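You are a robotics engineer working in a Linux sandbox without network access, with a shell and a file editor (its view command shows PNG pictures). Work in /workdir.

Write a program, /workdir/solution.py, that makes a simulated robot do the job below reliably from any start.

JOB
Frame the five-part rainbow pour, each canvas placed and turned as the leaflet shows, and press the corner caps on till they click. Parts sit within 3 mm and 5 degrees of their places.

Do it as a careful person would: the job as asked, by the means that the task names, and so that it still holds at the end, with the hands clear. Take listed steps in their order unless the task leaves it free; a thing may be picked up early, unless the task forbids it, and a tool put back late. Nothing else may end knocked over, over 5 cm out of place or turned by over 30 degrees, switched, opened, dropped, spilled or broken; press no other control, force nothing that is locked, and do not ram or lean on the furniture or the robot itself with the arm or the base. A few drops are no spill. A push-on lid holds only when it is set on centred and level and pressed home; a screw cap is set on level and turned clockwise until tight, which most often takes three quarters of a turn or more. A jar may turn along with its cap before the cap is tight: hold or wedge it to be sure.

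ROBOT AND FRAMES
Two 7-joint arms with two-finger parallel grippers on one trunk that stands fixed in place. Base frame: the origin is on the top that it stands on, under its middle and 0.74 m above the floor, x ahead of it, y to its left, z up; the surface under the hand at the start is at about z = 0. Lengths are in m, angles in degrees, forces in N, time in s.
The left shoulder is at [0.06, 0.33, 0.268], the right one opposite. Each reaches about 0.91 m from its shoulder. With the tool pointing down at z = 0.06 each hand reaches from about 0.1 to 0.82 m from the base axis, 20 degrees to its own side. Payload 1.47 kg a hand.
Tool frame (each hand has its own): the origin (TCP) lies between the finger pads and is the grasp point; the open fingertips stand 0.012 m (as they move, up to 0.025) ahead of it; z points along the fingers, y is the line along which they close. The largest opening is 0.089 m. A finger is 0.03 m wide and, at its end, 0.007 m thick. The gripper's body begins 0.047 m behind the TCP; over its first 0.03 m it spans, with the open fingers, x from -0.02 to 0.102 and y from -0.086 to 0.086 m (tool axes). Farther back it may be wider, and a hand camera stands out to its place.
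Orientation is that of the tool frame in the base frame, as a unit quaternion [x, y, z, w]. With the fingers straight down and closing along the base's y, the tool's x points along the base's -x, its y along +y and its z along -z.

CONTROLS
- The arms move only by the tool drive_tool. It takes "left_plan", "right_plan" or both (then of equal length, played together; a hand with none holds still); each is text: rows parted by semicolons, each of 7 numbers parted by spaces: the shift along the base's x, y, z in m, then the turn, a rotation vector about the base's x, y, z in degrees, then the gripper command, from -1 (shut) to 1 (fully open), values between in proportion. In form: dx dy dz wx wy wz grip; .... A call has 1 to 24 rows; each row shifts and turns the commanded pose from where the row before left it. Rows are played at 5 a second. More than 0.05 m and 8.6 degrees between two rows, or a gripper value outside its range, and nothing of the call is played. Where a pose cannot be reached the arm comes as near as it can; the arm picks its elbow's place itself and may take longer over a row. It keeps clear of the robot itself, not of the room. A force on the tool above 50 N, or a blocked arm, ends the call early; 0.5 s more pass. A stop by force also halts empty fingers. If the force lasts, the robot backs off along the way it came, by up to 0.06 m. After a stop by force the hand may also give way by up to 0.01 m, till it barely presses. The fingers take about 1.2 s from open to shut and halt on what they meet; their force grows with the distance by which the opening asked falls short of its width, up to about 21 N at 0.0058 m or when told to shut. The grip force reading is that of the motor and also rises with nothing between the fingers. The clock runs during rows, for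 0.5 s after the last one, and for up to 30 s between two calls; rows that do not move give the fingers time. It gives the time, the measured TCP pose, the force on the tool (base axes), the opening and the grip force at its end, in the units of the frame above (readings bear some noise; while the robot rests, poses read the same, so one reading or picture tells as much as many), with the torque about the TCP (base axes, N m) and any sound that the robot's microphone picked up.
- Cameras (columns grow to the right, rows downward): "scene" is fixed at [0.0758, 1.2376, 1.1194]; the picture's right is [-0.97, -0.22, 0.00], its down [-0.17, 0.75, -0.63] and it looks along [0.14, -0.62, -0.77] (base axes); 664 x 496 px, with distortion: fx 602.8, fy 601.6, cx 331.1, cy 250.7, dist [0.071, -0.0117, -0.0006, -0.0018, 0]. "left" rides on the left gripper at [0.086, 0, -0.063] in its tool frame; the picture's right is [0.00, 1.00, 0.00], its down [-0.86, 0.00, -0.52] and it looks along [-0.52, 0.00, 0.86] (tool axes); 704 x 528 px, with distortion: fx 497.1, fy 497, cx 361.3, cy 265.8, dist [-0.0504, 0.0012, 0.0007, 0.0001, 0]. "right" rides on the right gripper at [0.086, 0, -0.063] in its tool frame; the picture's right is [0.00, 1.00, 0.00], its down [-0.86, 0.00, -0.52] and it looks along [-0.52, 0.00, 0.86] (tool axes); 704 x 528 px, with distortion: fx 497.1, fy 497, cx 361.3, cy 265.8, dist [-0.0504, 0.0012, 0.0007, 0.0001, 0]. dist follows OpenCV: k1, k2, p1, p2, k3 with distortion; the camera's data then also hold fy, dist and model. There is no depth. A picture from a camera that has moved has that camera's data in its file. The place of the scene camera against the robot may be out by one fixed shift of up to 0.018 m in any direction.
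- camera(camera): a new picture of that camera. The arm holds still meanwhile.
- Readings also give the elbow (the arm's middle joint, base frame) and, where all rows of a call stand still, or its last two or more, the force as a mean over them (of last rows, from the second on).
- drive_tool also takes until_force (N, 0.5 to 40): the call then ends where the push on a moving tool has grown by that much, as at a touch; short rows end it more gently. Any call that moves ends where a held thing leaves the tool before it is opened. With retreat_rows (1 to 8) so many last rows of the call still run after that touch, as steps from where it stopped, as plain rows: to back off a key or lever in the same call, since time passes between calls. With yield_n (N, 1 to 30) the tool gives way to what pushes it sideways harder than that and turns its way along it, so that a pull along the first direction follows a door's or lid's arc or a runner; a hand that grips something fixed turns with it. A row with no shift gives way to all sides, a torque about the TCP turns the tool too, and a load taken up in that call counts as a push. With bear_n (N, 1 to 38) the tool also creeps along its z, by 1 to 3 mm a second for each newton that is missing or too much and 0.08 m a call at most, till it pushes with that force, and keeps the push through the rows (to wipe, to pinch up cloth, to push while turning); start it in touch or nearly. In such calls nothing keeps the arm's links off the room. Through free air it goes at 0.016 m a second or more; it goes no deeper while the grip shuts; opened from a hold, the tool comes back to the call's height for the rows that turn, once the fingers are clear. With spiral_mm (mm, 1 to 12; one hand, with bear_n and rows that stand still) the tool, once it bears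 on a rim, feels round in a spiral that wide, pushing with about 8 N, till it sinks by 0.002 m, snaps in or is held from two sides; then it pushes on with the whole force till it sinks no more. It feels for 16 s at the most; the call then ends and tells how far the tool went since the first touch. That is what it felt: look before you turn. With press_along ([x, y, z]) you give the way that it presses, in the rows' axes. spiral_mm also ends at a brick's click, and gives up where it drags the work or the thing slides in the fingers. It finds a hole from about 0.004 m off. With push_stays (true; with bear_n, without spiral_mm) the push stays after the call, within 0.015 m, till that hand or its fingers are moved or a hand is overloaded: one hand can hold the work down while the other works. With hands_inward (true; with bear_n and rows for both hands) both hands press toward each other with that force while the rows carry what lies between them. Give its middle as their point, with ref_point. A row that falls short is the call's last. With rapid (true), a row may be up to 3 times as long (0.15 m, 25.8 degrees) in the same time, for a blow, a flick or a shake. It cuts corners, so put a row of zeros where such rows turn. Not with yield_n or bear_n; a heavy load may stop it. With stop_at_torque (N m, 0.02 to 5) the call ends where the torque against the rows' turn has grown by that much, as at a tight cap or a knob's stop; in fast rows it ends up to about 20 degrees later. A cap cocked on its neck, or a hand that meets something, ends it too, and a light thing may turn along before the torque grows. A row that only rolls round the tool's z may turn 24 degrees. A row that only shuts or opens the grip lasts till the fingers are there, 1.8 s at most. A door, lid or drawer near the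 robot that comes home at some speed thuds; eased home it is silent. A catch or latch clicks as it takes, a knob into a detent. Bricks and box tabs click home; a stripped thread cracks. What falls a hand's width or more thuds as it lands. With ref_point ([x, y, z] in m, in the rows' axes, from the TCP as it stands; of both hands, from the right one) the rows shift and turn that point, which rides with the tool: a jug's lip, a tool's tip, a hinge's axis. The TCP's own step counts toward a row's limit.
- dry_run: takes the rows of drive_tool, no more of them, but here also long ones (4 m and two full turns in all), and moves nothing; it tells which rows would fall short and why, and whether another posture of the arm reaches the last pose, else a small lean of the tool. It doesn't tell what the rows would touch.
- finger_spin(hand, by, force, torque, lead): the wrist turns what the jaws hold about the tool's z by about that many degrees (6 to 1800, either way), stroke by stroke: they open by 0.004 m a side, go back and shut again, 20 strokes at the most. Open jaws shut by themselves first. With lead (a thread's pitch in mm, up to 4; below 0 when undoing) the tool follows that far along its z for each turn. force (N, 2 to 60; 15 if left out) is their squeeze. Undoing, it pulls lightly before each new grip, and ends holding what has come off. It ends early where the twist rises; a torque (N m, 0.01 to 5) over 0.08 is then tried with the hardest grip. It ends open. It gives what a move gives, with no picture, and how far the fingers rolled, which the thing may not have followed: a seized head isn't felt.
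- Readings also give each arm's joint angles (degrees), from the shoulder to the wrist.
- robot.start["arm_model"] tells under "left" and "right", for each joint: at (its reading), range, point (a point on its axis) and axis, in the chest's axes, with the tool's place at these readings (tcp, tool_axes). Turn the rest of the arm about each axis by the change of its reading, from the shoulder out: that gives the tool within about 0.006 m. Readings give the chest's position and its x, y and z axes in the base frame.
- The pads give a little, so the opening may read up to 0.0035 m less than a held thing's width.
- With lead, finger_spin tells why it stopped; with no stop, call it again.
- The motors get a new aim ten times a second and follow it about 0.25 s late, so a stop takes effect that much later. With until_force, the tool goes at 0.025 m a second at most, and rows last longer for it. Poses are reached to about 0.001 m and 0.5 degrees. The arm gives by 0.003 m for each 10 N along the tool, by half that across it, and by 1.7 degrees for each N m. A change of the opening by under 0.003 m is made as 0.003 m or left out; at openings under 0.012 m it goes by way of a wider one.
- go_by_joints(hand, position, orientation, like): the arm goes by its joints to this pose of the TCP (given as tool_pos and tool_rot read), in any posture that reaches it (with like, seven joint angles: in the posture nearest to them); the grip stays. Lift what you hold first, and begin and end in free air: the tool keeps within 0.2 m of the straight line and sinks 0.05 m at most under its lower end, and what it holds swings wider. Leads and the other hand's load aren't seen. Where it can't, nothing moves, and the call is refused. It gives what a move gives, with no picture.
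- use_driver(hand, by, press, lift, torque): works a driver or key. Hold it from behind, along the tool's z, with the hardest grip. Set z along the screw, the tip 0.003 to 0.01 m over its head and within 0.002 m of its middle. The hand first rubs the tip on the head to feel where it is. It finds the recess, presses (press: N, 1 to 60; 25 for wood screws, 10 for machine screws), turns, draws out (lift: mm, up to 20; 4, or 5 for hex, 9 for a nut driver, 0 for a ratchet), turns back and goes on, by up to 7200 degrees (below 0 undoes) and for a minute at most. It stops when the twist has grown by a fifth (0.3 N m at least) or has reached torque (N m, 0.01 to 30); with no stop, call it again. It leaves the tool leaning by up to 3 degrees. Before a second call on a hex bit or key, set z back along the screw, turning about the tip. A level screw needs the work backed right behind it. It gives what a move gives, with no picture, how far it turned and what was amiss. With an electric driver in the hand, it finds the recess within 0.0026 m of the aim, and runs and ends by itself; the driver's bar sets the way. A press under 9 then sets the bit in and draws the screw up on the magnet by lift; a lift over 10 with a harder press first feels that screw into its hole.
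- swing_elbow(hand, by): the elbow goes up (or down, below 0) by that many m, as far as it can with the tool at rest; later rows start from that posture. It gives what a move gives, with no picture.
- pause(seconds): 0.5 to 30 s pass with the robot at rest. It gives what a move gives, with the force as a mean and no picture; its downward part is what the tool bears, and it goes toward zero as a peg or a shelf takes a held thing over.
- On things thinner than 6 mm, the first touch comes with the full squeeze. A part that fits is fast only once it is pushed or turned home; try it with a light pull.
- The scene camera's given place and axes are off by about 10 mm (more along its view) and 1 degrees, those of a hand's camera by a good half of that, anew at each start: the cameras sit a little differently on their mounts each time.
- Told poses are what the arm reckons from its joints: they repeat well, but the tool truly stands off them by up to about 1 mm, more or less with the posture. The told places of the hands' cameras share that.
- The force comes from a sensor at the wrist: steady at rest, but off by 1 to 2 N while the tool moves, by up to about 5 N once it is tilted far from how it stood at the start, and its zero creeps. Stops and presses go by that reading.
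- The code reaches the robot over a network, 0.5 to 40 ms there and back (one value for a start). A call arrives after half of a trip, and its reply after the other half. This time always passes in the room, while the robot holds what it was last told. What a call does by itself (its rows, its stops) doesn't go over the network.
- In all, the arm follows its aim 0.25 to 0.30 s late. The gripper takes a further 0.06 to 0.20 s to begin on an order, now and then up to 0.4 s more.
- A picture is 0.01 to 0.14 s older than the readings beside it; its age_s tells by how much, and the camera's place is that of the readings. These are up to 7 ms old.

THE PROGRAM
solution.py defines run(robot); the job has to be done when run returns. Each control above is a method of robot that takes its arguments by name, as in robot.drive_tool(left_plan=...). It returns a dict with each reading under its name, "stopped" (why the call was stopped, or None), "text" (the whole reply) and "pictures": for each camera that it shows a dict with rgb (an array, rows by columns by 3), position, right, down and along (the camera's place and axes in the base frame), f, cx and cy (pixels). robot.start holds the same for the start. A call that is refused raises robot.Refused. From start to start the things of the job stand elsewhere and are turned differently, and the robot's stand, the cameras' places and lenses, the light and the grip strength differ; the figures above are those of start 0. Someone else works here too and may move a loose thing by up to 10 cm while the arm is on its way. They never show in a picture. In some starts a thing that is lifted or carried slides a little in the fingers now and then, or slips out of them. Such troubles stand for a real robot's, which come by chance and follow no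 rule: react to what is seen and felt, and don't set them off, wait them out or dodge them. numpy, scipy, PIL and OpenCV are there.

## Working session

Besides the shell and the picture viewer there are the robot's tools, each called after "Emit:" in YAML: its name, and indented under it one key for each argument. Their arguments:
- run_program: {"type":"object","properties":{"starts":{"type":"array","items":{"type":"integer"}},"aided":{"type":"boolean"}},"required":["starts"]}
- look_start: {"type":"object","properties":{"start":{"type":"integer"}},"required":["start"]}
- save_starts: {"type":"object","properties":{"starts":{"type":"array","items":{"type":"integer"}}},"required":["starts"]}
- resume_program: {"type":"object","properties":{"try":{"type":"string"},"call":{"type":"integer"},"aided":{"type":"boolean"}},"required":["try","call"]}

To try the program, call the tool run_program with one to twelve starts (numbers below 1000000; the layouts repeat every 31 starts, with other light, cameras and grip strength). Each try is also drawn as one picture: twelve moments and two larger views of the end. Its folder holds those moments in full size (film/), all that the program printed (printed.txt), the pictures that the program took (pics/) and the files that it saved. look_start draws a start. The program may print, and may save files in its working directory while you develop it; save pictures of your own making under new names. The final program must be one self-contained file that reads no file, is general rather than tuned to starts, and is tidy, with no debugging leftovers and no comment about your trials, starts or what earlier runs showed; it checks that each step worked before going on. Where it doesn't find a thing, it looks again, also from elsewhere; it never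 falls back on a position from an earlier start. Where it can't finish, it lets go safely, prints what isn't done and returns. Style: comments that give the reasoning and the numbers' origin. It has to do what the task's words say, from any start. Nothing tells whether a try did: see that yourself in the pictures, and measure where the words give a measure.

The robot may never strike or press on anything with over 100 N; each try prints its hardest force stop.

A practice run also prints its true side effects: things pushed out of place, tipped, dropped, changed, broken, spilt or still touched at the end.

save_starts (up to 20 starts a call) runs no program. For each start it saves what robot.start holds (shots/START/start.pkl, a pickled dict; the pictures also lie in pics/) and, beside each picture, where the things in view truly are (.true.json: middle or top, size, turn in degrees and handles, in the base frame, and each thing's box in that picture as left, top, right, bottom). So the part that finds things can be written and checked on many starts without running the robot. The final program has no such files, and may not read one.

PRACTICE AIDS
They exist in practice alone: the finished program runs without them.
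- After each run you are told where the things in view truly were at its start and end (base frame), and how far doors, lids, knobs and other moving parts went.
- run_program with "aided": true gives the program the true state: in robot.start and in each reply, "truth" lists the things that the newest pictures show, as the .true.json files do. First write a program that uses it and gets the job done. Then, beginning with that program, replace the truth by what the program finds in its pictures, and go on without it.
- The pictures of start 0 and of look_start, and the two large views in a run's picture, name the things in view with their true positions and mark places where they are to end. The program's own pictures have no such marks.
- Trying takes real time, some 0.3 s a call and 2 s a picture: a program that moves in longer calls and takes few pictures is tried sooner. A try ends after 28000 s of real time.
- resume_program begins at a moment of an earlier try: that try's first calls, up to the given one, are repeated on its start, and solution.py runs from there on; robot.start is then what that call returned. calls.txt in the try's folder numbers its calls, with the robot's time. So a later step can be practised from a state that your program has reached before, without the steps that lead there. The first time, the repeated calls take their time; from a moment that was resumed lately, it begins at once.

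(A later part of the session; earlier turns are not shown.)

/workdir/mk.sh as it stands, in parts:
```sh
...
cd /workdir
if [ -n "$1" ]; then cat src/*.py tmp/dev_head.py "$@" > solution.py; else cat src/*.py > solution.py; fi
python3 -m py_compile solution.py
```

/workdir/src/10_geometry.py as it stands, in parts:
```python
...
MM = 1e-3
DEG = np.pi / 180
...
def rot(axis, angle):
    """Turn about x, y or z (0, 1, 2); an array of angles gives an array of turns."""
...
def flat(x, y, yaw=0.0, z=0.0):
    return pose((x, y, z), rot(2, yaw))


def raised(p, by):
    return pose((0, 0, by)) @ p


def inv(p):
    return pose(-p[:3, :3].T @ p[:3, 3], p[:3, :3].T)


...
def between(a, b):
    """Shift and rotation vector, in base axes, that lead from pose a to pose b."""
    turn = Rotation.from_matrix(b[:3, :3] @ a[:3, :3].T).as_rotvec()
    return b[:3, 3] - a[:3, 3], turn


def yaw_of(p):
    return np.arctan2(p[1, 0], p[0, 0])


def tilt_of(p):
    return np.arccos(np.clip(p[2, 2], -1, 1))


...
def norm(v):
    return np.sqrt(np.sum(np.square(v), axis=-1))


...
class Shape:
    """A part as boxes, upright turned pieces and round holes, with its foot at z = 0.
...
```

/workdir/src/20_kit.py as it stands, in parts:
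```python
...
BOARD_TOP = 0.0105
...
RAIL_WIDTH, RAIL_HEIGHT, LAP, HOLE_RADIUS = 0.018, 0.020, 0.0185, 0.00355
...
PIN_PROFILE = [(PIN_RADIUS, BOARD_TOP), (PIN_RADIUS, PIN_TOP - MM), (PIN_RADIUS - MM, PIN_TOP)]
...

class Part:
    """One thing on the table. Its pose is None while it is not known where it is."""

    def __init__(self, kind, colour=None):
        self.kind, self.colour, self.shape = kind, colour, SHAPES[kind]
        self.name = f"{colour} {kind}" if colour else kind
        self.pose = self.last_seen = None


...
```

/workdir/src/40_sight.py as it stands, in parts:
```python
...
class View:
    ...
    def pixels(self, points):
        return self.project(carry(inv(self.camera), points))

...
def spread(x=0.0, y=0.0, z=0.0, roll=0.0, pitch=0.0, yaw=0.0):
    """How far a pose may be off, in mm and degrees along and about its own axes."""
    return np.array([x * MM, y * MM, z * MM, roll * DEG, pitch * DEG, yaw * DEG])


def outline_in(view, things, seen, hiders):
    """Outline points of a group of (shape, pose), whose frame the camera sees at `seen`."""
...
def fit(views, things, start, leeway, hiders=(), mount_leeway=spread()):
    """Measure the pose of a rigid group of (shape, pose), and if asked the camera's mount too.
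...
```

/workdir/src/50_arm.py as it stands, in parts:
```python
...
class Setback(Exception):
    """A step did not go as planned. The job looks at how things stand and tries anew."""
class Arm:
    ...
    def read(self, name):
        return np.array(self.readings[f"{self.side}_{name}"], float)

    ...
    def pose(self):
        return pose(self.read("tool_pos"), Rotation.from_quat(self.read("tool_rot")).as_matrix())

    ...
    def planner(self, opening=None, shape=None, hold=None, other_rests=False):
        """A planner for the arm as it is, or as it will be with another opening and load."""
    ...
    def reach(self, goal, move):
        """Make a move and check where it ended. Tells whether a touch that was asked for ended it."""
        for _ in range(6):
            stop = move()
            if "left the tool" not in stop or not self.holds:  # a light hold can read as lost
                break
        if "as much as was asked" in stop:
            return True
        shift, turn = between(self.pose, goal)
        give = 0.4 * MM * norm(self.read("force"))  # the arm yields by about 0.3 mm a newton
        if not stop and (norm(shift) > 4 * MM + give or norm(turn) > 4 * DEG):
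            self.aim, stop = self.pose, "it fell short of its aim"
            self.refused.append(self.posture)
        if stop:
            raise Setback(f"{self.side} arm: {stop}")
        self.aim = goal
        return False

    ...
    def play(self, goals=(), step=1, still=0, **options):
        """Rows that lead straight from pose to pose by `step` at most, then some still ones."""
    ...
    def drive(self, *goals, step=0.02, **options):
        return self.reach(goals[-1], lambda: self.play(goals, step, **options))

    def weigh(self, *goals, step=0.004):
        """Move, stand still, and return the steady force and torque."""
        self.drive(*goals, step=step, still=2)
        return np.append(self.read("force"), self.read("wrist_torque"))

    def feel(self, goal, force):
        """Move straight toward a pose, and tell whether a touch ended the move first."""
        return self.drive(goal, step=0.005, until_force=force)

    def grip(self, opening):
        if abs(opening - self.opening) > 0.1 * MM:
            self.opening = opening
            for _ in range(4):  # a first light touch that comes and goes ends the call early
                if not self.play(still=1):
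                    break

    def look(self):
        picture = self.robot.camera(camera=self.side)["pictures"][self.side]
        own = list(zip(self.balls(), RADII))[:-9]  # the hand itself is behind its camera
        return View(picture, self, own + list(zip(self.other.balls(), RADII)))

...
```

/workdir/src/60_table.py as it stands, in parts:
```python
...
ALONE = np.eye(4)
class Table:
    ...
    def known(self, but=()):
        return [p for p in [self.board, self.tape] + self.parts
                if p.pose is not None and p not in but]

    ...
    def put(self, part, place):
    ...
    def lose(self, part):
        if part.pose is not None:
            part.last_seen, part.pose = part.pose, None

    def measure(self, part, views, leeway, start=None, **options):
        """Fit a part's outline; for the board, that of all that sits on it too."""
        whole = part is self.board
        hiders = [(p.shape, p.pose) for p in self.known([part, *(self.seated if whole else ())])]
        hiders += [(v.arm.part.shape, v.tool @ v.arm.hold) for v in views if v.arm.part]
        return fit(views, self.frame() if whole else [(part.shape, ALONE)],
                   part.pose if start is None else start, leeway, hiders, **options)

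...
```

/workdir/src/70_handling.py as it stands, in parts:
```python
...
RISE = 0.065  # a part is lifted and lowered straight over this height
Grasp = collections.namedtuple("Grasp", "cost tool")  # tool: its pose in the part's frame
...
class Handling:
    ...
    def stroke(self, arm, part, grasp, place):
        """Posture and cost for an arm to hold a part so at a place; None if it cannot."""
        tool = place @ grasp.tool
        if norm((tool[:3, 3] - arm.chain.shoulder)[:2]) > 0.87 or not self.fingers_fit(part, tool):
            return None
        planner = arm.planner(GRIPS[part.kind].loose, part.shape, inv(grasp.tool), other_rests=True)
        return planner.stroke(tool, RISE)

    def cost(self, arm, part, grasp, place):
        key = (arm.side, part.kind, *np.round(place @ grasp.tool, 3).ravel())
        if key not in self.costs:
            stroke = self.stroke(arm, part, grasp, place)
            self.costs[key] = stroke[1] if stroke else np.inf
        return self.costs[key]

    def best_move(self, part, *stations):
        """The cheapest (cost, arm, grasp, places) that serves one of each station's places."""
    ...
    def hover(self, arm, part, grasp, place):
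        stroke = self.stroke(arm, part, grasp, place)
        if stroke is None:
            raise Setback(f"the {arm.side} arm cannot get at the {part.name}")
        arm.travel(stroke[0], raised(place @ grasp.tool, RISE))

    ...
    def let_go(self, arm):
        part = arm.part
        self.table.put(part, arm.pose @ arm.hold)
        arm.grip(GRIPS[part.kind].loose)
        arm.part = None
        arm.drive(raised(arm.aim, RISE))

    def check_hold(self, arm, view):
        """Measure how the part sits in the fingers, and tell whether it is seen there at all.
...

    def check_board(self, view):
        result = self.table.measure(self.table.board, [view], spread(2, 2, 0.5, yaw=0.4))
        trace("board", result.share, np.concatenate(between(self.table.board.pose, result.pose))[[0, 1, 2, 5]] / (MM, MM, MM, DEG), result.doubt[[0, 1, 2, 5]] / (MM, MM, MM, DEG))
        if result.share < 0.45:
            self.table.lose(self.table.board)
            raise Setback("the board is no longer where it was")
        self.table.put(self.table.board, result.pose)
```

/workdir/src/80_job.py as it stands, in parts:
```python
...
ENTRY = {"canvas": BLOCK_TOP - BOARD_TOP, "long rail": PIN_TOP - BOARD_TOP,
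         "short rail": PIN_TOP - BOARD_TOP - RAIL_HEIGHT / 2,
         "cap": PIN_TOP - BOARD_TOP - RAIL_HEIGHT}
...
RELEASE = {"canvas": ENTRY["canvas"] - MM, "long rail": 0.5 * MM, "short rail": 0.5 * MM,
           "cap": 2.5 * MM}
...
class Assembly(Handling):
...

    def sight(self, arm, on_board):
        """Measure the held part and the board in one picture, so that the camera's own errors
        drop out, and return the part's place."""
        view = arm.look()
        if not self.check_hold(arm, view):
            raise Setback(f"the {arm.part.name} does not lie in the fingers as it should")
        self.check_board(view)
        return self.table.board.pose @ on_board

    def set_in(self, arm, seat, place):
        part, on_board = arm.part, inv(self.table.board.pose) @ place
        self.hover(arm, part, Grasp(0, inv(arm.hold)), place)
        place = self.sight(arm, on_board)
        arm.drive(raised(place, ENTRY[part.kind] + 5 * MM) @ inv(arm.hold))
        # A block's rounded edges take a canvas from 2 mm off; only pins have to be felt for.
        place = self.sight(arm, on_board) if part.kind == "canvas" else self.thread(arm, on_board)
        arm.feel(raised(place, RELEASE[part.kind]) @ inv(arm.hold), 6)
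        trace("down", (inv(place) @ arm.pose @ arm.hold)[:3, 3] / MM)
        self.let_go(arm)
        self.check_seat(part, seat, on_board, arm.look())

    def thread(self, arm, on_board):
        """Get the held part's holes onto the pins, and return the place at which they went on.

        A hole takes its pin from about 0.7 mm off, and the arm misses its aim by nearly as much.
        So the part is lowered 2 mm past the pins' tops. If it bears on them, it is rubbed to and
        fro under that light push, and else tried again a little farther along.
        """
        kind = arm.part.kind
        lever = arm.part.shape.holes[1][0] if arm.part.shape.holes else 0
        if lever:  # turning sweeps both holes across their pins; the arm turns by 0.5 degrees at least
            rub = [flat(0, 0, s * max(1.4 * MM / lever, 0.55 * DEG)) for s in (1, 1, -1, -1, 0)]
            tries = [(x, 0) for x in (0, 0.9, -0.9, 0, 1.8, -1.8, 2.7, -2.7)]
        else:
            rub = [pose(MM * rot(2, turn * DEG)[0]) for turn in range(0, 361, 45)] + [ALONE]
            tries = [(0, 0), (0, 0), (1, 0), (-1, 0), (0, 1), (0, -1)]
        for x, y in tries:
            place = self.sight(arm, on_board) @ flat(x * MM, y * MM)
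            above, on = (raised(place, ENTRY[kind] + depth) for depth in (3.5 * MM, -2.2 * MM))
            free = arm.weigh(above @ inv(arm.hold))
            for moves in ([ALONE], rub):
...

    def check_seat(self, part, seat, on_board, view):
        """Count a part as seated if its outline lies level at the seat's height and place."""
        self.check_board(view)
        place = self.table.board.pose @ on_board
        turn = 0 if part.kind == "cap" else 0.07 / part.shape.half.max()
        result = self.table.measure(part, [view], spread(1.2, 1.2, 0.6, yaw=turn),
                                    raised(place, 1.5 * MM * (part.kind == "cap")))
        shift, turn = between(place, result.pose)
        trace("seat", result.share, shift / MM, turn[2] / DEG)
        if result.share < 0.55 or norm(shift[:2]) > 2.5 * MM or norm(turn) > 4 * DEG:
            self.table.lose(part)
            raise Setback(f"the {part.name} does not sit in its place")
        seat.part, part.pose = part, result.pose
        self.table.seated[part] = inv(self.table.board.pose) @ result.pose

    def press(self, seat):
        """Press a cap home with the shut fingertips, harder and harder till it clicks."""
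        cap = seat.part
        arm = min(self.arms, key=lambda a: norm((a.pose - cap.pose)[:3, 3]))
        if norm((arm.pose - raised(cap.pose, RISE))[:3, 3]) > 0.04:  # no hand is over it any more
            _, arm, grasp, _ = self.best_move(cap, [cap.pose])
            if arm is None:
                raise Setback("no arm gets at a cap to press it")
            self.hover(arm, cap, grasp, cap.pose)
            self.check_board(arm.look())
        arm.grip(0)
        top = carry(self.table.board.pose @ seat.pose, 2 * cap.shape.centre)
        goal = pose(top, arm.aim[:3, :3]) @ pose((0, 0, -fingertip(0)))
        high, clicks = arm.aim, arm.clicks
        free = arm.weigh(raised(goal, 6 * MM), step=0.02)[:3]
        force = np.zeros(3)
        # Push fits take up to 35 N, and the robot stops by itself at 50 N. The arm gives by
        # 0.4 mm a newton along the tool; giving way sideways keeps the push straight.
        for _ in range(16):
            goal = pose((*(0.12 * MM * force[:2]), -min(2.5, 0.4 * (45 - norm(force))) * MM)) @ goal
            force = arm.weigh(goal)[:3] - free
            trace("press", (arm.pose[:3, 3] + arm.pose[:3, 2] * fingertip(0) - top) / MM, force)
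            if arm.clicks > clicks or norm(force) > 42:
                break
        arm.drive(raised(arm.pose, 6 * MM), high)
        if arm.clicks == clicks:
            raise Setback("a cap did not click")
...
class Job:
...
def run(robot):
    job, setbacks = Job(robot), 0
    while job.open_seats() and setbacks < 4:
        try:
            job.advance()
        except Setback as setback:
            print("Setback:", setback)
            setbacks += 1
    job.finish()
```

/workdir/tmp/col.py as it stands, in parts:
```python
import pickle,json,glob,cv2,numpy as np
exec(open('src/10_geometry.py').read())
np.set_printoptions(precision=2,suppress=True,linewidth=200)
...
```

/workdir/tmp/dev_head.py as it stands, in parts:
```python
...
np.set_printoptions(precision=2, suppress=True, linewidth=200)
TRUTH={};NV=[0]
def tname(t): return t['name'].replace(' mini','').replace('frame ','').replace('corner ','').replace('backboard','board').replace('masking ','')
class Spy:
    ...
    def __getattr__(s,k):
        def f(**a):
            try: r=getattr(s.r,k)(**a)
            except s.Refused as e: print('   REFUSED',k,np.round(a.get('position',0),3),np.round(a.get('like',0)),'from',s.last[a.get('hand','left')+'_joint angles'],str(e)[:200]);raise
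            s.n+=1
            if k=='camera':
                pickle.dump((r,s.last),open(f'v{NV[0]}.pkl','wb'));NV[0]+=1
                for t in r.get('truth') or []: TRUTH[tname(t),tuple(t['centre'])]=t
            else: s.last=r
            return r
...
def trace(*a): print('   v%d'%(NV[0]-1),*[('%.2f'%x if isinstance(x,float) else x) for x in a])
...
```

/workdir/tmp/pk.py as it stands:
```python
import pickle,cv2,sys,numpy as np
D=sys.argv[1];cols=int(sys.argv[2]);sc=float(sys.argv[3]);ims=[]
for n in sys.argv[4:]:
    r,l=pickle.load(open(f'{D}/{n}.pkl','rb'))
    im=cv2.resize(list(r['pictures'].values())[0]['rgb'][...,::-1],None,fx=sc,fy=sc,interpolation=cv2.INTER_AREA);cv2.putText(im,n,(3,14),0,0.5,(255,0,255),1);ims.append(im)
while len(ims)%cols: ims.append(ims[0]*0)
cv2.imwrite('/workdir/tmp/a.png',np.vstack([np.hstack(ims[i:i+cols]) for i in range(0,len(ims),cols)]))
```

Emit:
run_program:
  starts: [2]
  aided: true

```text
start 2: the program ran to its end; ended at 456 s after 328 calls; force stops 0; side effects: none; picture: runs/022_start2/film.png
truly, at the start (base frame, m): frame backboard middle [0.316, 0.088, 0.02], turned -93.0 degrees; red mini canvas middle [0.459, -0.406, 0.008], turned -90.0 degrees; yellow mini canvas middle [0.353, 0.397, 0.008], turned -36.0 degrees; green mini canvas middle [0.288, -0.259, 0.008], turned 41.0 degrees; blue mini canvas middle [0.425, 0.53, 0.008], turned -94.0 degrees; purple mini canvas middle [0.503, 0.387, 0.008], turned -58.0 degrees; long frame rail middle [0.435, 0.1, 0.01], turned -90.0 degrees; short frame rail middle [0.262, 0.561, 0.01], turned -159.0 degrees; long frame rail middle [0.526, 0.067, 0.01], turned -90.0 degrees; short frame rail middle [0.144, 0.035, 0.01], turned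 49.0 degrees; corner cap middle [0.368, -0.184, 0.008], turned 107.0 degrees; corner cap middle [0.616, -0.218, 0.008], turned 159.0 degrees; corner cap middle [0.035, -0.116, 0.008], turned -90.0 degrees; corner cap middle [0.516, -0.208, 0.008], turned 79.0 degrees; frame leaflet middle [0.697, 0.119, 0.133], turned -89.0 degrees
truly, at the end (base frame, m): frame backboard middle [0.316, 0.088, 0.02], turned -93.0 degrees; red mini canvas middle [0.322, 0.223, 0.019], turned -93.0 degrees; yellow mini canvas middle [0.32, 0.155, 0.019], turned -93.0 degrees; green mini canvas middle [0.317, 0.088, 0.019], turned -93.0 degrees; blue mini canvas middle [0.313, 0.02, 0.019], turned -93.0 degrees; purple mini canvas middle [0.31, -0.047, 0.019], turned -93.0 degrees; long frame rail middle [0.241, 0.092, 0.021], turned -93.0 degrees; short frame rail middle [0.308, -0.098, 0.021], turned -2.0 degrees; long frame rail middle [0.391, 0.084, 0.021], turned -93.0 degrees; short frame rail middle [0.325, 0.273, 0.021], turned -3.0 degrees; corner cap middle [0.175, -0.025, 0.008], turned 171.0 degrees; corner cap middle [0.382, -0.101, 0.039], turned -30.0 degrees; corner cap middle [0.035, -0.116, 0.008], turned -90.0 degrees; corner cap middle [0.399, 0.27, 0.04], turned 62.0 degrees
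Setback: the fingers did not close on the cap
Setback: the cap does not find its way onto the pins
Setback: right arm: it fell short of its aim
Setback: right arm: it fell short of its aim
Not done: cap, cap, cap
 cpu 26
```

```bash
cd /workdir && cat runs/022_start2/log.txt | cut -c1-130 | sed 's/  */ /g;s/\] \[0.0[0-9 .]*\]$/]/' | awk '/long rail/{f=1} f||/seat|==|Setb|REF/'
```

```text
 v15 == purple canvas left 1.18 0
 v19 seat 0.91 [ 0.18 -0.05 -0.11] -0.04
 v19 == blue canvas left 1.18 0
 v23 seat 0.93 [-0.35 0.06 0.31] 0.06
 v23 == red canvas right 1.19 0
 v27 seat 0.93 [ 0.03 0.08 -0.22] 0.17
 v27 == yellow canvas left 1.19 0
 v31 seat 0.93 [ 1.42 -0.25 -0.22] 0.10
 v31 == green canvas left 1.24 0
 v35 seat 0.90 [-1.48 -0.18 -0.67] 0.16
 v35 == long rail left 1.17 0
 v38 hold 0.88 [-0. -0.33 0.02 -0. -0.05 -0.1 ]
 v38 board 0.76 [-0.01 -0.59 0.17 0.06] [0.13 0.08 0.19 0.05]
 v39 hold 1.00 [ 0. 0. -0.04 0. -0.02 -0.01]
 v39 board 0.62 [ 0.06 0.4 0.03 -0.06] [0.2 0.08 0.23 0.07]
 v39 peck 0 0 [-0.61 -0.71 -0.02] [-0.38 -0.52 0.6 ] [0.1 0.08 0. ]
 v39 deeper [0.69 0.33 2. ]
 v39 peck 0 0 [-0.01 -0.45 0.17] [ 0.08 0.5 -0.1 ]
 v39 deeper [-0.03 0.6 -0.2 ] [ 0.01 -0.04 0.07]
 v39 down [ 0.18 -0.53 0.47]
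 v40 board 0.70 [ 0.19 -0.25 0. 0.12] [0.15 0.1 0.21 0.06]
 v40 seat 1.00 [ 0.21 -0.01 -0.19] -0.02
 v40 == long rail left 1.21 0
 v43 hold 1.00 [-0. -0.37 0.11 -0. -0. -0.2 ]
 v43 board 0.79 [-0.09 0.68 0.03 -0.06]
 v44 hold 1.00 [-0. 0.01 -0.06 0. -0. -0.02]
 v44 board 0.72 [-1.64 0. -0.43 -0.07] [0.11 0.11 0.16 0.06]
 v44 peck 0 0 [-0.02 0.36 0.6 ] [0.49 0.32 0.5 ] [ 0.04 -0.07 0.09]
 v44 deeper [ 0.5 0.02 -0.1 ]
 v44 down [-0.07 0.51 0. ]
 v45 board 0.68 [ 0.29 -0. 0.3 0.22] [0.11 0.11 0.19 0.06]
 v45 seat 1.00 [ 0.24 -0.01 0.02] -0.25
 v45 == short rail left 1.22 0
 v47 hold 0.83 [-0.65 -0.43 0.68 -0.01 -0.16 -0.1 ]
 v47 slid 0.86 [-0.19 -0.46 1.54 -0. 0.5 -0.08]
 v47 board 0.77 [ 0.88 -0.26 0.13 -0.09] [0.12 0.2 0.19 0.08]
 v48 hold 0.81 [-0.03 0. 0.09 -0. -0.07 -0. ]
 v48 slid 0.86 [ 0.03 -0.05 -1.32 -0. -1.51 0.04]
 v48 board 0.72 [ 0.08 -0.38 0.16 -0.08] [0.12 0.22 0.16 0.08]
 v48 peck 0 0 [ 0.35 -0.4 0.59] [ 0.5 0.12 -0.3 ] [-0. 0.04 0. ]
 v48 deeper [-0.32 0.39 -0.5 ] [-0.07 -0.04 0. ]
 v48 down [ 0.24 -0.14 0.99]
 v49 board 0.59 [-0.09 0.24 -0.13 0.04] [0.12 0.18 0.16 0.07]
 v49 seat 0.93 [ 0.35 -0.07 -0.23] 0.10
 v49 == short rail left 1.50 0
 v51 hold 0.81 [-0.64 -0.38 0.08 -0. 0.01 -0.14]
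 v51 slid 0.84 [ 0.15 -0.39 0.04 -0. 0.05 -0.14]
 v51 board 0.78 [ 0.27 -0.11 0.15 -0.14]
 v52 hold 0.84 [ 0.78 0. 0.02 0. 0.02 -0.02]
 v52 slid 0.86 [ 0.88 -0.01 0.24 0. 0.35 -0. ]
 v52 board 0.79 [-0.33 0.33 -0.17 -0.13]
 v52 peck 0 0 [ 0.08 -0.3 0.5 ] [0.59 0.13 0.1 ] [-0.01 0.1 0. ]
 v52 deeper [ 0.49 0.12 -0.1 ] [-0. 0.08 0. ]
 v52 down [-0.03 0.09 0.5 ]
 v53 board 0.67 [-0.47 -1.21 -0.75 -0. ]
 v53 seat 0.88 [ 0.35 0.88 -0.05] 0.23
 v53 == cap right 1.16 0
 v55 hold 1.00 [ 0.05 -0.16 0.08 0. 0. -0. ]
 v55 board 0.77 [1.08 0.51 0.03 0.14] [0.22 0.22 0.38 0.08]
 v56 hold 0.93 [-0.09 -0.05 0.05 0. 0. -0. ]
 v56 board 0.53 [-0.01 -0.05 0.22 -0.04]
 v56 peck 0 0 [-0.44 0.11 0.18] [0.47 0.19 0.1 ] [-0.02 0.09 0. ]
 v56 deeper [-0.08 0.31 -0.1 ] [-0.04 -0.03 -0.01]
 v56 down [-0.19 -0.09 2.68]
 v57 board 0.74 [ 0.25 -0.33 0.04 -0. ] [0.22 0.25 0.39 0.1 ]
 v57 seat 0.97 [-0.02 0.1 1.43] 0.00
 v57 press [0.04 0.4 1.41] [-3. -1.7 9.7]
 v57 press [0.08 0.37 1.41] [-4. -2.6 14. ]
 v57 press [0.28 0.47 1.21] [-6.1 -4.1 20.7]
 v57 press [0.08 0.47 0.41] [-7.1 -4.7 23. ]
 v57 == cap left 1.17 0
Setback: the fingers did not close on the cap
 v61 == cap left 1.18 0
 v63 hold 1.00 [-0.17 -0.3 0.13 0. 0. 0. ]
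 v63 board 0.78 [-0.06 -0.7 0.02 0.01]
 v64 hold 0.84 [-0.02 -0.05 0.06 0. -0. 0. ]
 v64 slid 0.84 [-0.17 -0.06 0.21 0. -0.12 0. ]
 v64 board 0.65 [0.19 0.08 0.04 0.05]
 v64 peck 0 0 [ 1.21 -0.6 1.42] [-2.12 0.3 4.6 ] [-0.02 -0.09 0. ]
 v64 peck 0 0 [ 0.72 -0.62 1.42] [0.08 0.5 3. ] [-0.04 0.02 0. ]
 v65 hold 0.89 [-0.05 -0.01 0.01 0. -0. -0. ]
 v65 board 0.66 [ 0.1 0.01 -0.3 0.04]
 v65 peck 0 0 [ 0.64 -0.54 1.51] [-1.22 0.35 4.7 ] [-0.03 0.05 0. ]
 v65 peck 0 0 [ 1.74 -0.5 1.71] [-1.59 -0.17 5.2 ]
 v66 hold 0.84 [-0.09 0. -0.03 0. -0. -0. ]
 v66 slid 0.84 [-0.14 -0.02 0.05 0. -0.32 0. ]
 v66 board 0.66 [-0.12 -0.2 0.24 -0.01]
 v66 peck 1 0 [ 0.42 -0.4 1.3 ] [-1.4 -0.06 4.6 ]
 v66 peck 1 0 [ 1.91 -0.74 1.3 ] [ 1.03 -0.65 4.7 ] [0.1 0.1 0.01]
 v67 hold 0.87 [-0.1 0. -0.02 -0. -0. -0. ]
 v67 board 0.65 [ 0.14 0.21 -0.16 0.01]
 v67 peck -1 0 [ 1.11 -0.69 1.37] [-0.29 -0.31 3.1 ]
 v67 peck -1 0 [ 1.17 -0.55 1.38] [-1.3 0.04 5.4 ]
 v68 hold 0.87 [-0.04 0. -0.07 -0. -0. -0. ]
 v68 board 0.66 [-0.12 -0. 0.23 0.02]
 v68 peck 0 1 [ 0.7 -0.61 0.91] [-1.43 0.74 4.1 ]
 v68 peck 0 1 [ 0.22 0.21 -0.79] [-1.58 1.73 -0.4 ] [ 0.06 0.07 -0.01]
 v68 deeper [-2.61 2.49 2.1 ] [ 0.04 0.12 -0.01]
 v69 hold 0.76 [-0.01 -0.03 -0.03 0. -0. -0. ]
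 v69 slid 0.74 [-0.01 -0. 0.01 -0. -0.44 -0. ]
 v69 board 0.67 [ 0.26 0.06 -0.16 -0.06]
 v69 peck 0 -1 [-0.12 1.09 0.81] [-1.59 2.03 3.5 ]
 v69 peck 0 -1 [-0.13 1.47 -1.29] [-0.93 2.76 0.7 ] [ 0.05 -0.05 0. ]
 v69 deeper [-0.99 4.16 2.1 ] [ 0.08 -0.08 0.01]
Setback: the cap does not find its way onto the pins
 v70 hold 1.00 [-0.05 0.03 0.07 -0. 0. 0. ]
 v70 == cap right 1.18 0
 v72 hold 1.00 [-0.08 -0.11 0.14 0. 0. -0. ]
 v72 board 0.68 [-1.83 -0.13 -0.33 -0.19]
 v73 hold 0.80 [ 0.04 0.03 -0.01 0. 0. 0. ]
 v73 slid 0.81 [ 0.1 0.04 -0.08 -0. -0.01 0. ]
 v73 board 0.66 [-0.02 -0.14 0.21 -0.01] [0.1 0.2 0.14 0.08]
 v73 peck 0 0 [-0.41 0.82 1.36] [-1.02 0.86 2.2 ]
 v73 peck 0 0 [-0.58 0.88 1.16] [-3.06 2.58 1.3 ]
 v74 hold 0.88 [ 0.07 -0. -0.1 0. -0. 0. ]
 v74 board 0.69 [ 0.05 0.05 -0.06 0.02]
 v74 peck 0 0 [-0.28 0.6 1.52] [-0.27 -0.09 2.9 ] [ 0.06 0.05 -0.01]
 v74 peck 0 0 [-0.52 0.79 -0.08] [-2.96 3.43 -0.3 ] [ 0.12 0.07 -0.01]
 v74 deeper [-2.26 1.95 1.8 ] [ 0.13 0.05 -0.01]
 v74 down [-0.38 0.83 3.72]
 v75 board 0.69 [-0. -0.04 -0.28 -0.04]
 v75 seat 0.92 [0.13 0.9 1.36] 0.00
 v75 press [0.64 0.76 2.17] [-1.6 -3.6 6.8]
 v75 press [0.87 0.7 2.17] [-1.9 -3.1 9. ]
Setback: right arm: it fell short of its aim
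Setback: right arm: it fell short of its aim
Not done: cap, cap, cap
```

```bash
cd /workdir
python3 -c "
import pickle
for n in range(57,64):
    r,l=pickle.load(open(f'runs/022_start2/v{n}.pkl','rb'));h=list(r['pictures'])[0];print(n,h,l[h+'_grip_width'],l[h+'_grip_force'],l[h+'_tool_pos'],l['clock'],[(t['centre']) for t in r['truth'] if 'cap' in t['name']])
"; python3 tmp/pk.py runs/022_start2 3 0.7 v58 v62 v63 v64 v72 v73
```

```text
57 right 0.0256 0.1 [0.3825, -0.1021, 0.1268] 281.4 [[0.368, -0.184, 0.008], [0.383, -0.101, 0.04], [0.035, -0.116, 0.008], [0.516, -0.208, 0.008]]
58 left 0.026 0.1 [0.5159, -0.2075, 0.0934] 304.6 [[0.368, -0.184, 0.008], [0.383, -0.101, 0.039], [0.035, -0.116, 0.008], [0.516, -0.208, 0.008]]
59 right 0.0887 0.1 [0.4112, -0.251, 0.432] 317.0 [[0.368, -0.184, 0.008], [0.383, -0.101, 0.039], [0.035, -0.116, 0.008], [0.52, -0.273, 0.008]]
60 right 0.0887 0.1 [0.4068, -0.0384, 0.4325] 327.1 [[0.368, -0.184, 0.008], [0.383, -0.101, 0.039], [0.035, -0.116, 0.008], [0.52, -0.273, 0.008]]
61 right 0.0887 0.0 [0.671, -0.2944, 0.4315] 330.3 [[0.368, -0.184, 0.008], [0.383, -0.101, 0.039], [0.035, -0.116, 0.008], [0.52, -0.273, 0.008]]
62 left 0.026 0.1 [0.368, -0.1833, 0.0931] 340.7 [[0.368, -0.184, 0.008], [0.383, -0.101, 0.039], [0.035, -0.116, 0.008], [0.52, -0.273, 0.008]]
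63 left 0.016 27.7 [0.4, 0.2686, 0.124] 349.0 [[0.4, 0.269, 0.103], [0.383, -0.101, 0.039], [0.035, -0.116, 0.008], [0.52, -0.273, 0.008]]
```

View /workdir/tmp/a.png

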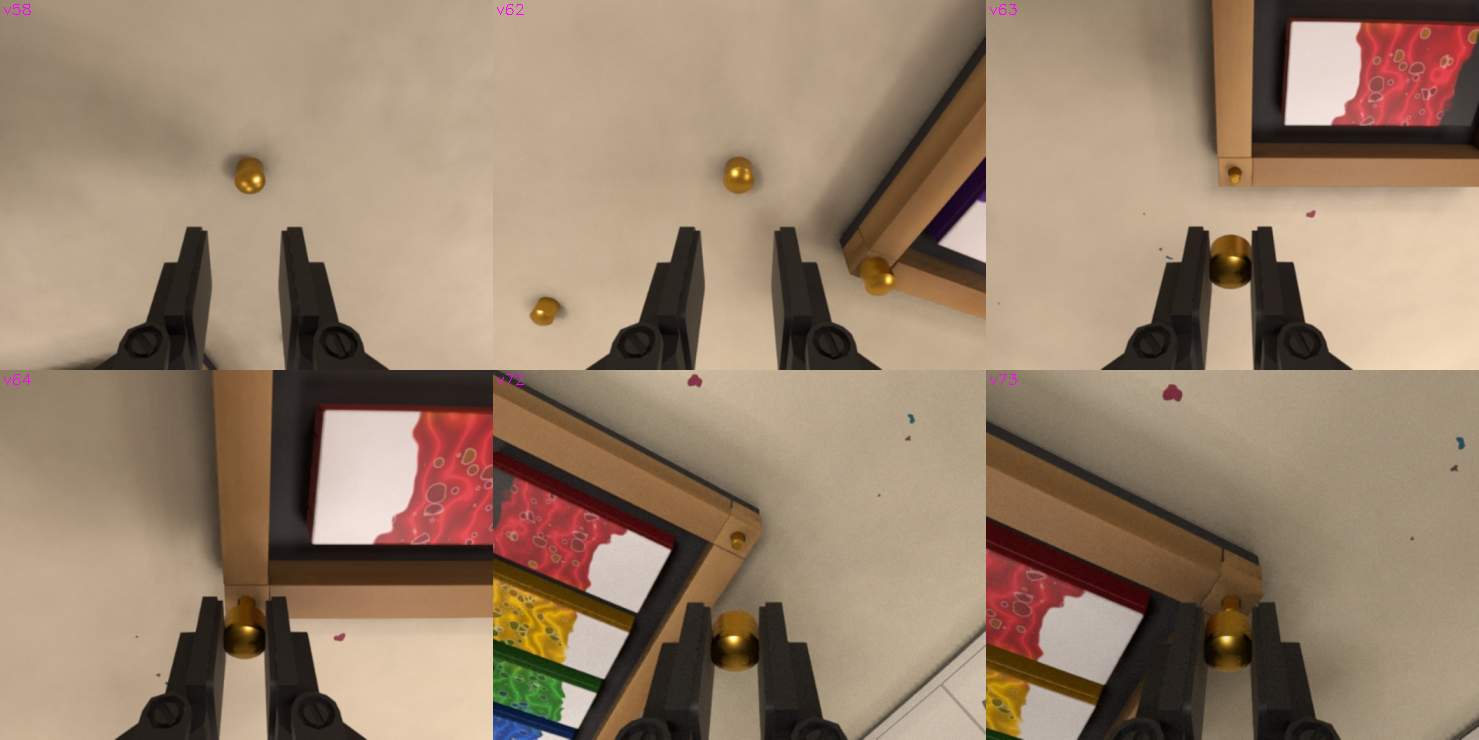

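```bash
cd /workdir && python3 - <<'E'
p='src/80_job.py';s=open(p).read()
a=s.index("    def sight(");b=s.index("    def check_seat(")
s=s[:a]+'''    def sight(self, arm, on_board):
        """Measure the held part and the board in one picture, so that the camera's own errors
        drop out, and return the part's place."""
        view, table = arm.look(), self.table
        if not self.check_hold(arm, view):
            raise Setback(f"the {arm.part.name} does not lie in the fingers as it should")
        self.check_board(view)
        place = table.board.pose @ on_board
        if arm.part.kind == "cap":  # by now, little but the pin itself shows of the board
            pin = fit([view], [(PIN_END, ALONE)], place, spread(1, 1))
            trace("pin", pin.share, (inv(place) @ pin.pose)[:3, 3] / MM, pin.pose[:3, 3] / MM)
            if pin.share > 0.6:
                place = pin.pose
        return place

    def set_in(self, arm, seat, place):
        part, on_board = arm.part, inv(self.table.board.pose) @ place
        self.hover(arm, part, Grasp(0, inv(arm.hold)), place)
        place = self.sight(arm, on_board)
        # A block's rounded edges take a canvas from 2 mm off; only pins have to be felt for.
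        for along in (0, 0.9, -0.9, 0, 1.8, -1.8, 2.7, -2.7)[:3 if part.kind == "cap" else None]:
            arm.drive(raised(place, ENTRY[part.kind] + 0.014) @ inv(arm.hold))  # pin just in sight
            place = self.sight(arm, on_board) @ flat(along * MM, 0)
            entered = place if part.kind == "canvas" else self.thread(arm, place)
            if entered is not None:
                break
        else:
            raise Setback(f"the {part.name} does not find its way onto the pins")
        arm.feel(raised(entered, RELEASE[part.kind]) @ inv(arm.hold), 6)
        trace("down", (inv(place) @ arm.pose @ arm.hold)[:3, 3] / MM)
        self.let_go(arm)
        self.check_seat(part, seat, on_board, arm.look())

    def thread(self, arm, place):
        """Try to get the held part's holes onto the pins; returns where they went on, or None.

        A hole takes its pin from about 0.7 mm off, and the arm misses its aim by nearly as much.
        So the part is lowered 2 mm past the pins' tops, and as long as it bears on them, it is
        rubbed about under that light push.
        """
        kind, holes = arm.part.kind, arm.part.shape.holes
        if holes:  # turning sweeps both holes across their pins; the arm's least turn is 0.5 degrees
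            turn = max(1.4 * MM / holes[1][0], 0.55 * DEG)
            rubs = [[ALONE], [flat(0, 0, s * turn) for s in (1, 1, -1, -1, 0)],
                    [flat(0, s * 1.3 * MM) for s in (1, 1, -1, -1, 0)]]
        else:  # a spiral with 1.2 mm between its points and between its turns
            rubs = [[pose(0.19 * MM * a * rot(2, a)[0])] for a in np.sqrt(12.6 * np.arange(20))]
        above, on = (raised(place, ENTRY[kind] + depth) for depth in (3.5 * MM, -2.2 * MM))
        free = arm.weigh(above @ inv(arm.hold))
        for rub in rubs:
            at = on @ rub[-1]
            for goals, most in (([on @ move for move in rub], 1.0), ([raised(at, -2 * MM)], 1.6)):
                load = arm.weigh(*(goal @ inv(arm.hold) for goal in goals)) - free
                trace("peck" if most == 1 else " deep", rub[-1][:2, 3] / MM, (inv(on) @ arm.pose @ arm.hold)[:3, 3] / MM, load[:3] @ place[:3, :3], load[3:] @ place[:3, 1])
                # Resting, the readings scatter by 0.3 N and 0.04 N m. A pin that the hole's wall
                # leans on bears some load by friction.
                most += 0.5 * norm(load[:2])
                if load[2] > most or (holes and abs(load[3:] @ place[:3, 1]) > 0.11 * most):
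                    break
            else:
                return pose(0.4 * MM * load[:3] * (1, 1, 0)) @ place @ rub[-1]  # eased off the wall
        arm.drive(above @ rub[-1] @ inv(arm.hold))
        return None

'''+s[b:]
s=s.replace('''        seat.part, part.pose = part, result.pose
        self.table.seated[part] = inv(self.table.board.pose) @ result.pose
''','''        play = inv(place) @ result.pose  # blocks and pins leave it no more than 0.6 mm either way
        play[:3, 3] = np.append(np.clip(play[:2, 3], -0.6 * MM, 0.6 * MM), proud)
        self.table.seated[part] = on_board @ play
        seat.part, part.pose = part, place @ play
''')
s=s.replace('''        result = self.table.measure(part, [view], spread(1.2, 1.2, 0.6, yaw=turn),
                                    raised(place, 1.5 * MM * (part.kind == "cap")))
''','''        proud = 1.5 * MM * (part.kind == "cap")  # till it is pressed
        result = self.table.measure(part, [view], spread(1.2, 1.2, 0.6, yaw=turn), raised(place, proud))
''')
a=s.index("        cap = seat.part\n");b=s.index("        arm.grip(0)\n")
s=s[:a]+'''        cap = seat.part
        _, arm, grasp, _ = self.best_move(cap, [cap.pose])
        if arm is None:
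            raise Setback("no arm gets at a cap to press it")
        if norm((arm.pose - raised(cap.pose, RISE))[:3, 3]) > 0.04:  # else it is over it already
            self.hover(arm, cap, grasp, cap.pose)
            self.check_board(arm.look())
'''+s[b:]
s=s.replace("for _ in range(16):","for _ in range(20):")
open(p,'w').write(s)

p='src/70_handling.py';s=open(p).read()
a=s.index("    def check_board(")
s=s[:a]+'''    def check_board(self, view):
        """Measure the board with all that sits on it, and then alone: the parts have some play."""
        table, board = self.table, self.table.board
        result = table.measure(board, [view], spread(2, 2, 0.5, yaw=0.4), level(board.pose))
        trace("board", result.share, np.concatenate(between(board.pose, result.pose))[[0, 1, 2, 5]] / (MM, MM, MM, DEG))
        if result.share < 0.45:
            table.lose(board)
            raise Setback("the board is no longer where it was")
        alone = fit([view], [(board.shape, ALONE)], result.pose, spread(0.8, 0.8, 0.3, yaw=0.15),
                    table.hiders([view], [board]))
        trace("alone", alone.share, np.concatenate(between(result.pose, alone.pose))[[0, 1, 2, 5]] / (MM, MM, MM, DEG), alone.pose[:3, 3] / MM, yaw_of(alone.pose) / DEG)
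        table.put(board, alone.pose if alone.share > 0.6 else result.pose)
'''
s=s.replace('''        return planner.stroke(tool, RISE)
''','''        return planner.stroke(tool, RISE)
''')
s=s.replace('''            self.costs[key] = stroke[1] if stroke else np.inf
''','''            stretch = norm((place[:3, 3] - arm.chain.shoulder)[:2]) - 0.5  # stretched, it is soft
            self.costs[key] = stroke[1] + 3 * max(stretch, 0) if stroke else np.inf
''')
open(p,'w').write(s)

p='src/60_table.py';s=open(p).read()
s=s.replace('''    def measure(self, part, views, leeway, start=None, **options):
        """Fit a part's outline; for the board, that of all that sits on it too."""
        whole = part is self.board
        hiders = [(p.shape, p.pose) for p in self.known([part, *(self.seated if whole else ())])]
        hiders += [(v.arm.part.shape, v.tool @ v.arm.hold) for v in views if v.arm.part]
''','''    def hiders(self, views, but):
        return [(p.shape, p.pose) for p in self.known(but)] + [
            (view.arm.part.shape, view.tool @ view.arm.hold) for view in views if view.arm.part]

    def measure(self, part, views, leeway, start=None, **options):
        """Fit a part's outline; for the board, that of all that sits on it too."""
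        whole = part is self.board
        hiders = self.hiders(views, [part, *(self.seated if whole else ())])
''')
open(p,'w').write(s)
p='src/10_geometry.py';s=open(p).read()
s=s.replace('''def tilt_of(p):''','''def level(p):
    """The same place and heading, flat on the table."""
    return flat(*p[:2, 3], yaw_of(p))


def tilt_of(p):''')
open(p,'w').write(s)
p='src/20_kit.py';s=open(p).read()
s=s.replace('''

class Part:''','''PIN_END = Shape(turned=[(0, 0, [(r, max(z - BOARD_TOP - RAIL_HEIGHT, 0)) for r, z in PIN_PROFILE])])


class Part:''',1)
open(p,'w').write(s)
p='src/50_arm.py';s=open(p).read()
s=s.replace('give = 0.4 * MM * norm(self.read("force"))  # the arm yields by about 0.3 mm a newton','give = 1.2 * MM * norm(self.read("force"))  # stretched out, the arm yields 1 mm a newton')
open(p,'w').write(s)

p='tmp/dev_head.py';s=open(p).read()
s=s.replace("pickle.dump((r,s.last),open(f'v{NV[0]}.pkl','wb'));NV[0]+=1","pickle.dump((r,dict(s.last,state=dump(JOB[0]) if JOB else None,call=s.n)),open(f'v{NV[0]}.pkl','wb'));NV[0]+=1")
s=s.replace("TRUTH={};NV=[0]","TRUTH={};NV=[0];JOB=[]\n"+'''def allparts(t): return [t.board,t.tape]+t.parts
def dump(j):
    P=allparts(j.table);ix=lambda p:None if p is None else P.index(p)
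    return dict(parts=[(p.pose,p.last_seen) for p in P],seated={ix(p):o for p,o in j.table.seated.items()},top=j.table.top,room=dict(j.room.__dict__),surveyed=j.surveyed,
      arms=[dict(mount=a.mount,calibrated=a.calibrated,aim=a.aim,opening=a.opening,hold=a.hold,part=ix(a.part),refused=list(a.refused)) for a in j.arms],seats=[(ix(s.part),s.pressed) for st in j.steps for s in st])
def restore(j,d):
    P=allparts(j.table);ob=lambda i:None if i is None else P[i]
    for p,(a,b) in zip(P,d['parts']): p.pose,p.last_seen=a,b
    j.table.seated={P[i]:o for i,o in d['seated'].items()};j.table.top=d['top'];j.room.__dict__.update(d['room']);j.surveyed=d['surveyed']
    for a,x in zip(j.arms,d['arms']): a.__dict__.update(x);a.part=ob(x['part'])
    for s,(i,pr) in zip([s for st in j.steps for s in st],d['seats']): s.part,s.pressed=ob(i),pr''')
open(p,'w').write(s)
E
cat > tmp/e_job.py <<'E'
_run=run;_init=Job.__init__;_adv=Job.advance;STATES={}
def init(j,robot):
    import glob
    _init(j,robot);JOB[:]=[j]
    if robot.start['clock']>1:  # resumed: newest state that was saved at this clock and pose
        for f in sorted(glob.glob('/workdir/runs/*/states.pkl'))[::-1]:
            c=[d for (t,l,r),d in pickle.load(open(f,'rb')).items() if abs(t-robot.start['clock'])<15 and norm(np.array(l+r)-(robot.start['left_tool_pos']+robot.start['right_tool_pos']))<.002]
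            if c: restore(j,c[-1]);print('resumed from',f);break
        else: raise SystemExit('no state')
def adv(j):
    l=j.arms[0].readings;STATES[l['clock'],tuple(l['left_tool_pos']),tuple(l['right_tool_pos'])]=dump(j);pickle.dump(STATES,open('states.pkl','wb'))
    trace('advance call',j.arms[0].robot.n,'t',l['clock']);return _adv(j)
Job.__init__=init;Job.advance=adv
def run(robot):
    import io,sys,traceback
    out=sys.stdout;sys.stdout=open('log.txt','w',buffering=1);t=time.process_time()
    if 'left_tool_pos' not in robot.start: robot.start=robot.pause(seconds=.5)
    try: _run(Spy(robot))
    except Exception: traceback.print_exc(file=sys.stdout)
    sys.stdout=out;L=[l for l in open('log.txt').read().split('\n') if l and not l.startswith(('   v','   REF','A view'))];print('\n'.join(l[:110] for l in L[-6:]),'cpu %.0f'%(time.process_time()-t))
E
cat >> tmp/off.py <<'E'
exec(open('/workdir/tmp/dev_head.py').read())
class NoRobot:
    class Refused(Exception): pass
def at(d,n):
    """job and view as they stood at picture n of run d"""
    r,l=pickle.load(open(glob.glob(f'/workdir/runs/{d:03d}_*')[0]+f'/v{n}.pkl','rb'));R=NoRobot();R.start=l;R.camera=lambda camera:r
    j=Job(R);restore(j,l['state']);a=[a for a in j.arms if a.side in r['pictures']][0];j.truth=r.get('truth');return j,a,a.look()
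def zoom(v,things,c,half=80,sc=4):
    u=np.clip(np.rint(v.pixels(np.array([c]))[0]).astype(int),half,np.array(v.size)-half)-half
    im=cv2.resize(v.rgb[u[1]:u[1]+2*half,u[0]:u[0]+2*half,::-1],None,fx=sc,fy=sc,interpolation=cv2.INTER_CUBIC)
    for p in outline_in(v,things,inv(v.camera),[])[1]: cv2.circle(im,tuple(np.rint((p-u+.5)*sc-.5).astype(int)),1,(0,255,0),-1)
    return im
E
cat > tmp/lg.sh <<'E'
#!/bin/sh
# lg.sh N [regex]
cat /workdir/runs/$(printf %03d $1)_*/log.txt | sed 's/  */ /g;s/\[ /[/g;s/ \]/]/g' | grep -E "${2:-.}" | cut -c1-${3:-150}
E
chmod +x tmp/lg.sh
sed -i 's/setbacks < 4/setbacks < 6/' src/80_job.py; ./mk.sh tmp/e_job.py
```

```text
(no output)
```

Emit:
run_program:
  starts: [2,3]
  aided: true

```text
start 2: the program ran to its end; ended at 1189 s after 699 calls; force stops 0; side effects: none; picture: runs/023_start2/film.png
truly, at the start (base frame, m): frame backboard middle [0.316, 0.088, 0.02], turned -93.0 degrees; red mini canvas middle [0.459, -0.406, 0.008], turned -90.0 degrees; yellow mini canvas middle [0.353, 0.397, 0.008], turned -36.0 degrees; green mini canvas middle [0.288, -0.259, 0.008], turned 41.0 degrees; blue mini canvas middle [0.425, 0.53, 0.008], turned -94.0 degrees; purple mini canvas middle [0.503, 0.387, 0.008], turned -58.0 degrees; long frame rail middle [0.435, 0.1, 0.01], turned -90.0 degrees; short frame rail middle [0.262, 0.561, 0.01], turned -159.0 degrees; long frame rail middle [0.526, 0.067, 0.01], turned -90.0 degrees; short frame rail middle [0.144, 0.035, 0.01], turned 49.0 degrees; corner cap middle [0.368, -0.184, 0.008], turned 107.0 degrees; corner cap middle [0.616, -0.218, 0.008], turned 159.0 degrees; corner cap middle [0.035, -0.116, 0.008], turned -90.0 degrees; corner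 cap middle [0.516, -0.208, 0.008], turned 79.0 degrees; frame leaflet middle [0.697, 0.119, 0.133], turned -89.0 degrees
truly, at the end (base frame, m): frame backboard middle [0.316, 0.088, 0.02], turned -93.0 degrees; red mini canvas middle [0.459, -0.406, 0.008], turned -90.0 degrees; yellow mini canvas middle [0.319, 0.156, 0.019], turned -93.0 degrees; green mini canvas middle [0.288, -0.259, 0.008], turned 41.0 degrees; blue mini canvas middle [0.312, 0.02, 0.019], turned -92.0 degrees; purple mini canvas middle [0.31, -0.048, 0.019], turned -93.0 degrees; long frame rail middle [0.435, 0.1, 0.01], turned -90.0 degrees; short frame rail middle [0.262, 0.561, 0.01], turned -159.0 degrees; long frame rail middle [0.526, 0.067, 0.01], turned -90.0 degrees; short frame rail middle [0.144, 0.035, 0.01], turned 49.0 degrees; corner cap middle [0.368, -0.184, 0.008], turned 107.0 degrees; corner cap middle [0.616, -0.218, 0.008], turned 159.0 degrees; corner cap middle [0.035, -0.116, 0.008], turned -90.0 degrees; corner cap middle [0.516, -0.208, 0.008], turned 79.0 degrees
Setback: a yellow canvas is not to be found
Setback: a yellow canvas is not to be found
Setback: a yellow canvas is not to be found
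Setback: a yellow canvas is not to be found
Setback: a yellow canvas is not to be found
Not done: red canvas, yellow canvas, green canvas, long rail, long rail, short rail, short rail, cap, cap, cap cpu 190

start 3: the program ran to its end; ended at 541 s after 408 calls; force stops 0; side effects: none; picture: runs/023_start3/film.png
truly, at the start (base frame, m): frame backboard middle [0.271, 0.179, 0.02], turned -106.0 degrees; red mini canvas middle [0.261, -0.228, 0.008], turned -107.0 degrees; yellow mini canvas middle [0.292, 0.555, 0.008], turned 107.0 degrees; green mini canvas middle [0.432, -0.215, 0.008], turned -101.0 degrees; blue mini canvas middle [0.441, 0.674, 0.008], turned 82.0 degrees; purple mini canvas middle [0.578, 0.472, 0.008], turned 52.0 degrees; long frame rail middle [0.443, 0.242, 0.01], turned -87.0 degrees; short frame rail middle [0.317, 0.441, 0.01], turned -6.0 degrees; long frame rail middle [0.487, 0.2, 0.01], turned -90.0 degrees; short frame rail middle [0.531, 0.017, 0.01], turned 88.0 degrees; corner cap middle [0.399, -0.097, 0.008], turned -67.0 degrees; corner cap middle [0.28, -0.097, 0.008], turned -174.0 degrees; corner cap middle [0.34, -0.065, 0.008], turned 155.0 degrees; corner cap middle [0.463, -0.151, 0.008], turned 128.0 degrees; frame leaflet middle [0.697, 0.091, 0.133], turned -90.0 degrees
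truly, at the end (base frame, m): frame backboard middle [0.271, 0.18, 0.02], turned -106.0 degrees; red mini canvas middle [0.309, 0.309, 0.019], turned -106.0 degrees; yellow mini canvas middle [0.291, 0.245, 0.019], turned -106.0 degrees; green mini canvas middle [0.271, 0.18, 0.019], turned -106.0 degrees; blue mini canvas middle [0.253, 0.114, 0.019], turned -106.0 degrees; purple mini canvas middle [0.233, 0.049, 0.019], turned -106.0 degrees; long frame rail middle [0.343, 0.159, 0.021], turned 74.0 degrees; long frame rail middle [0.2, 0.201, 0.021], turned -106.0 degrees; short frame rail middle [0.324, 0.358, 0.021], turned 164.0 degrees; corner cap middle [0.252, 0.379, 0.04], turned -4.0 degrees; corner cap middle [0.147, 0.022, 0.039], turned 16.0 degrees; corner cap middle [0.396, 0.337, 0.039], turned 104.0 degrees
Setback: the green canvas is no longer where it was
Setback: a cap did not click
Setback: a cap did not click
Setback: a cap did not click
Setback: a cap did not click
Not done: cap cpu 28
```

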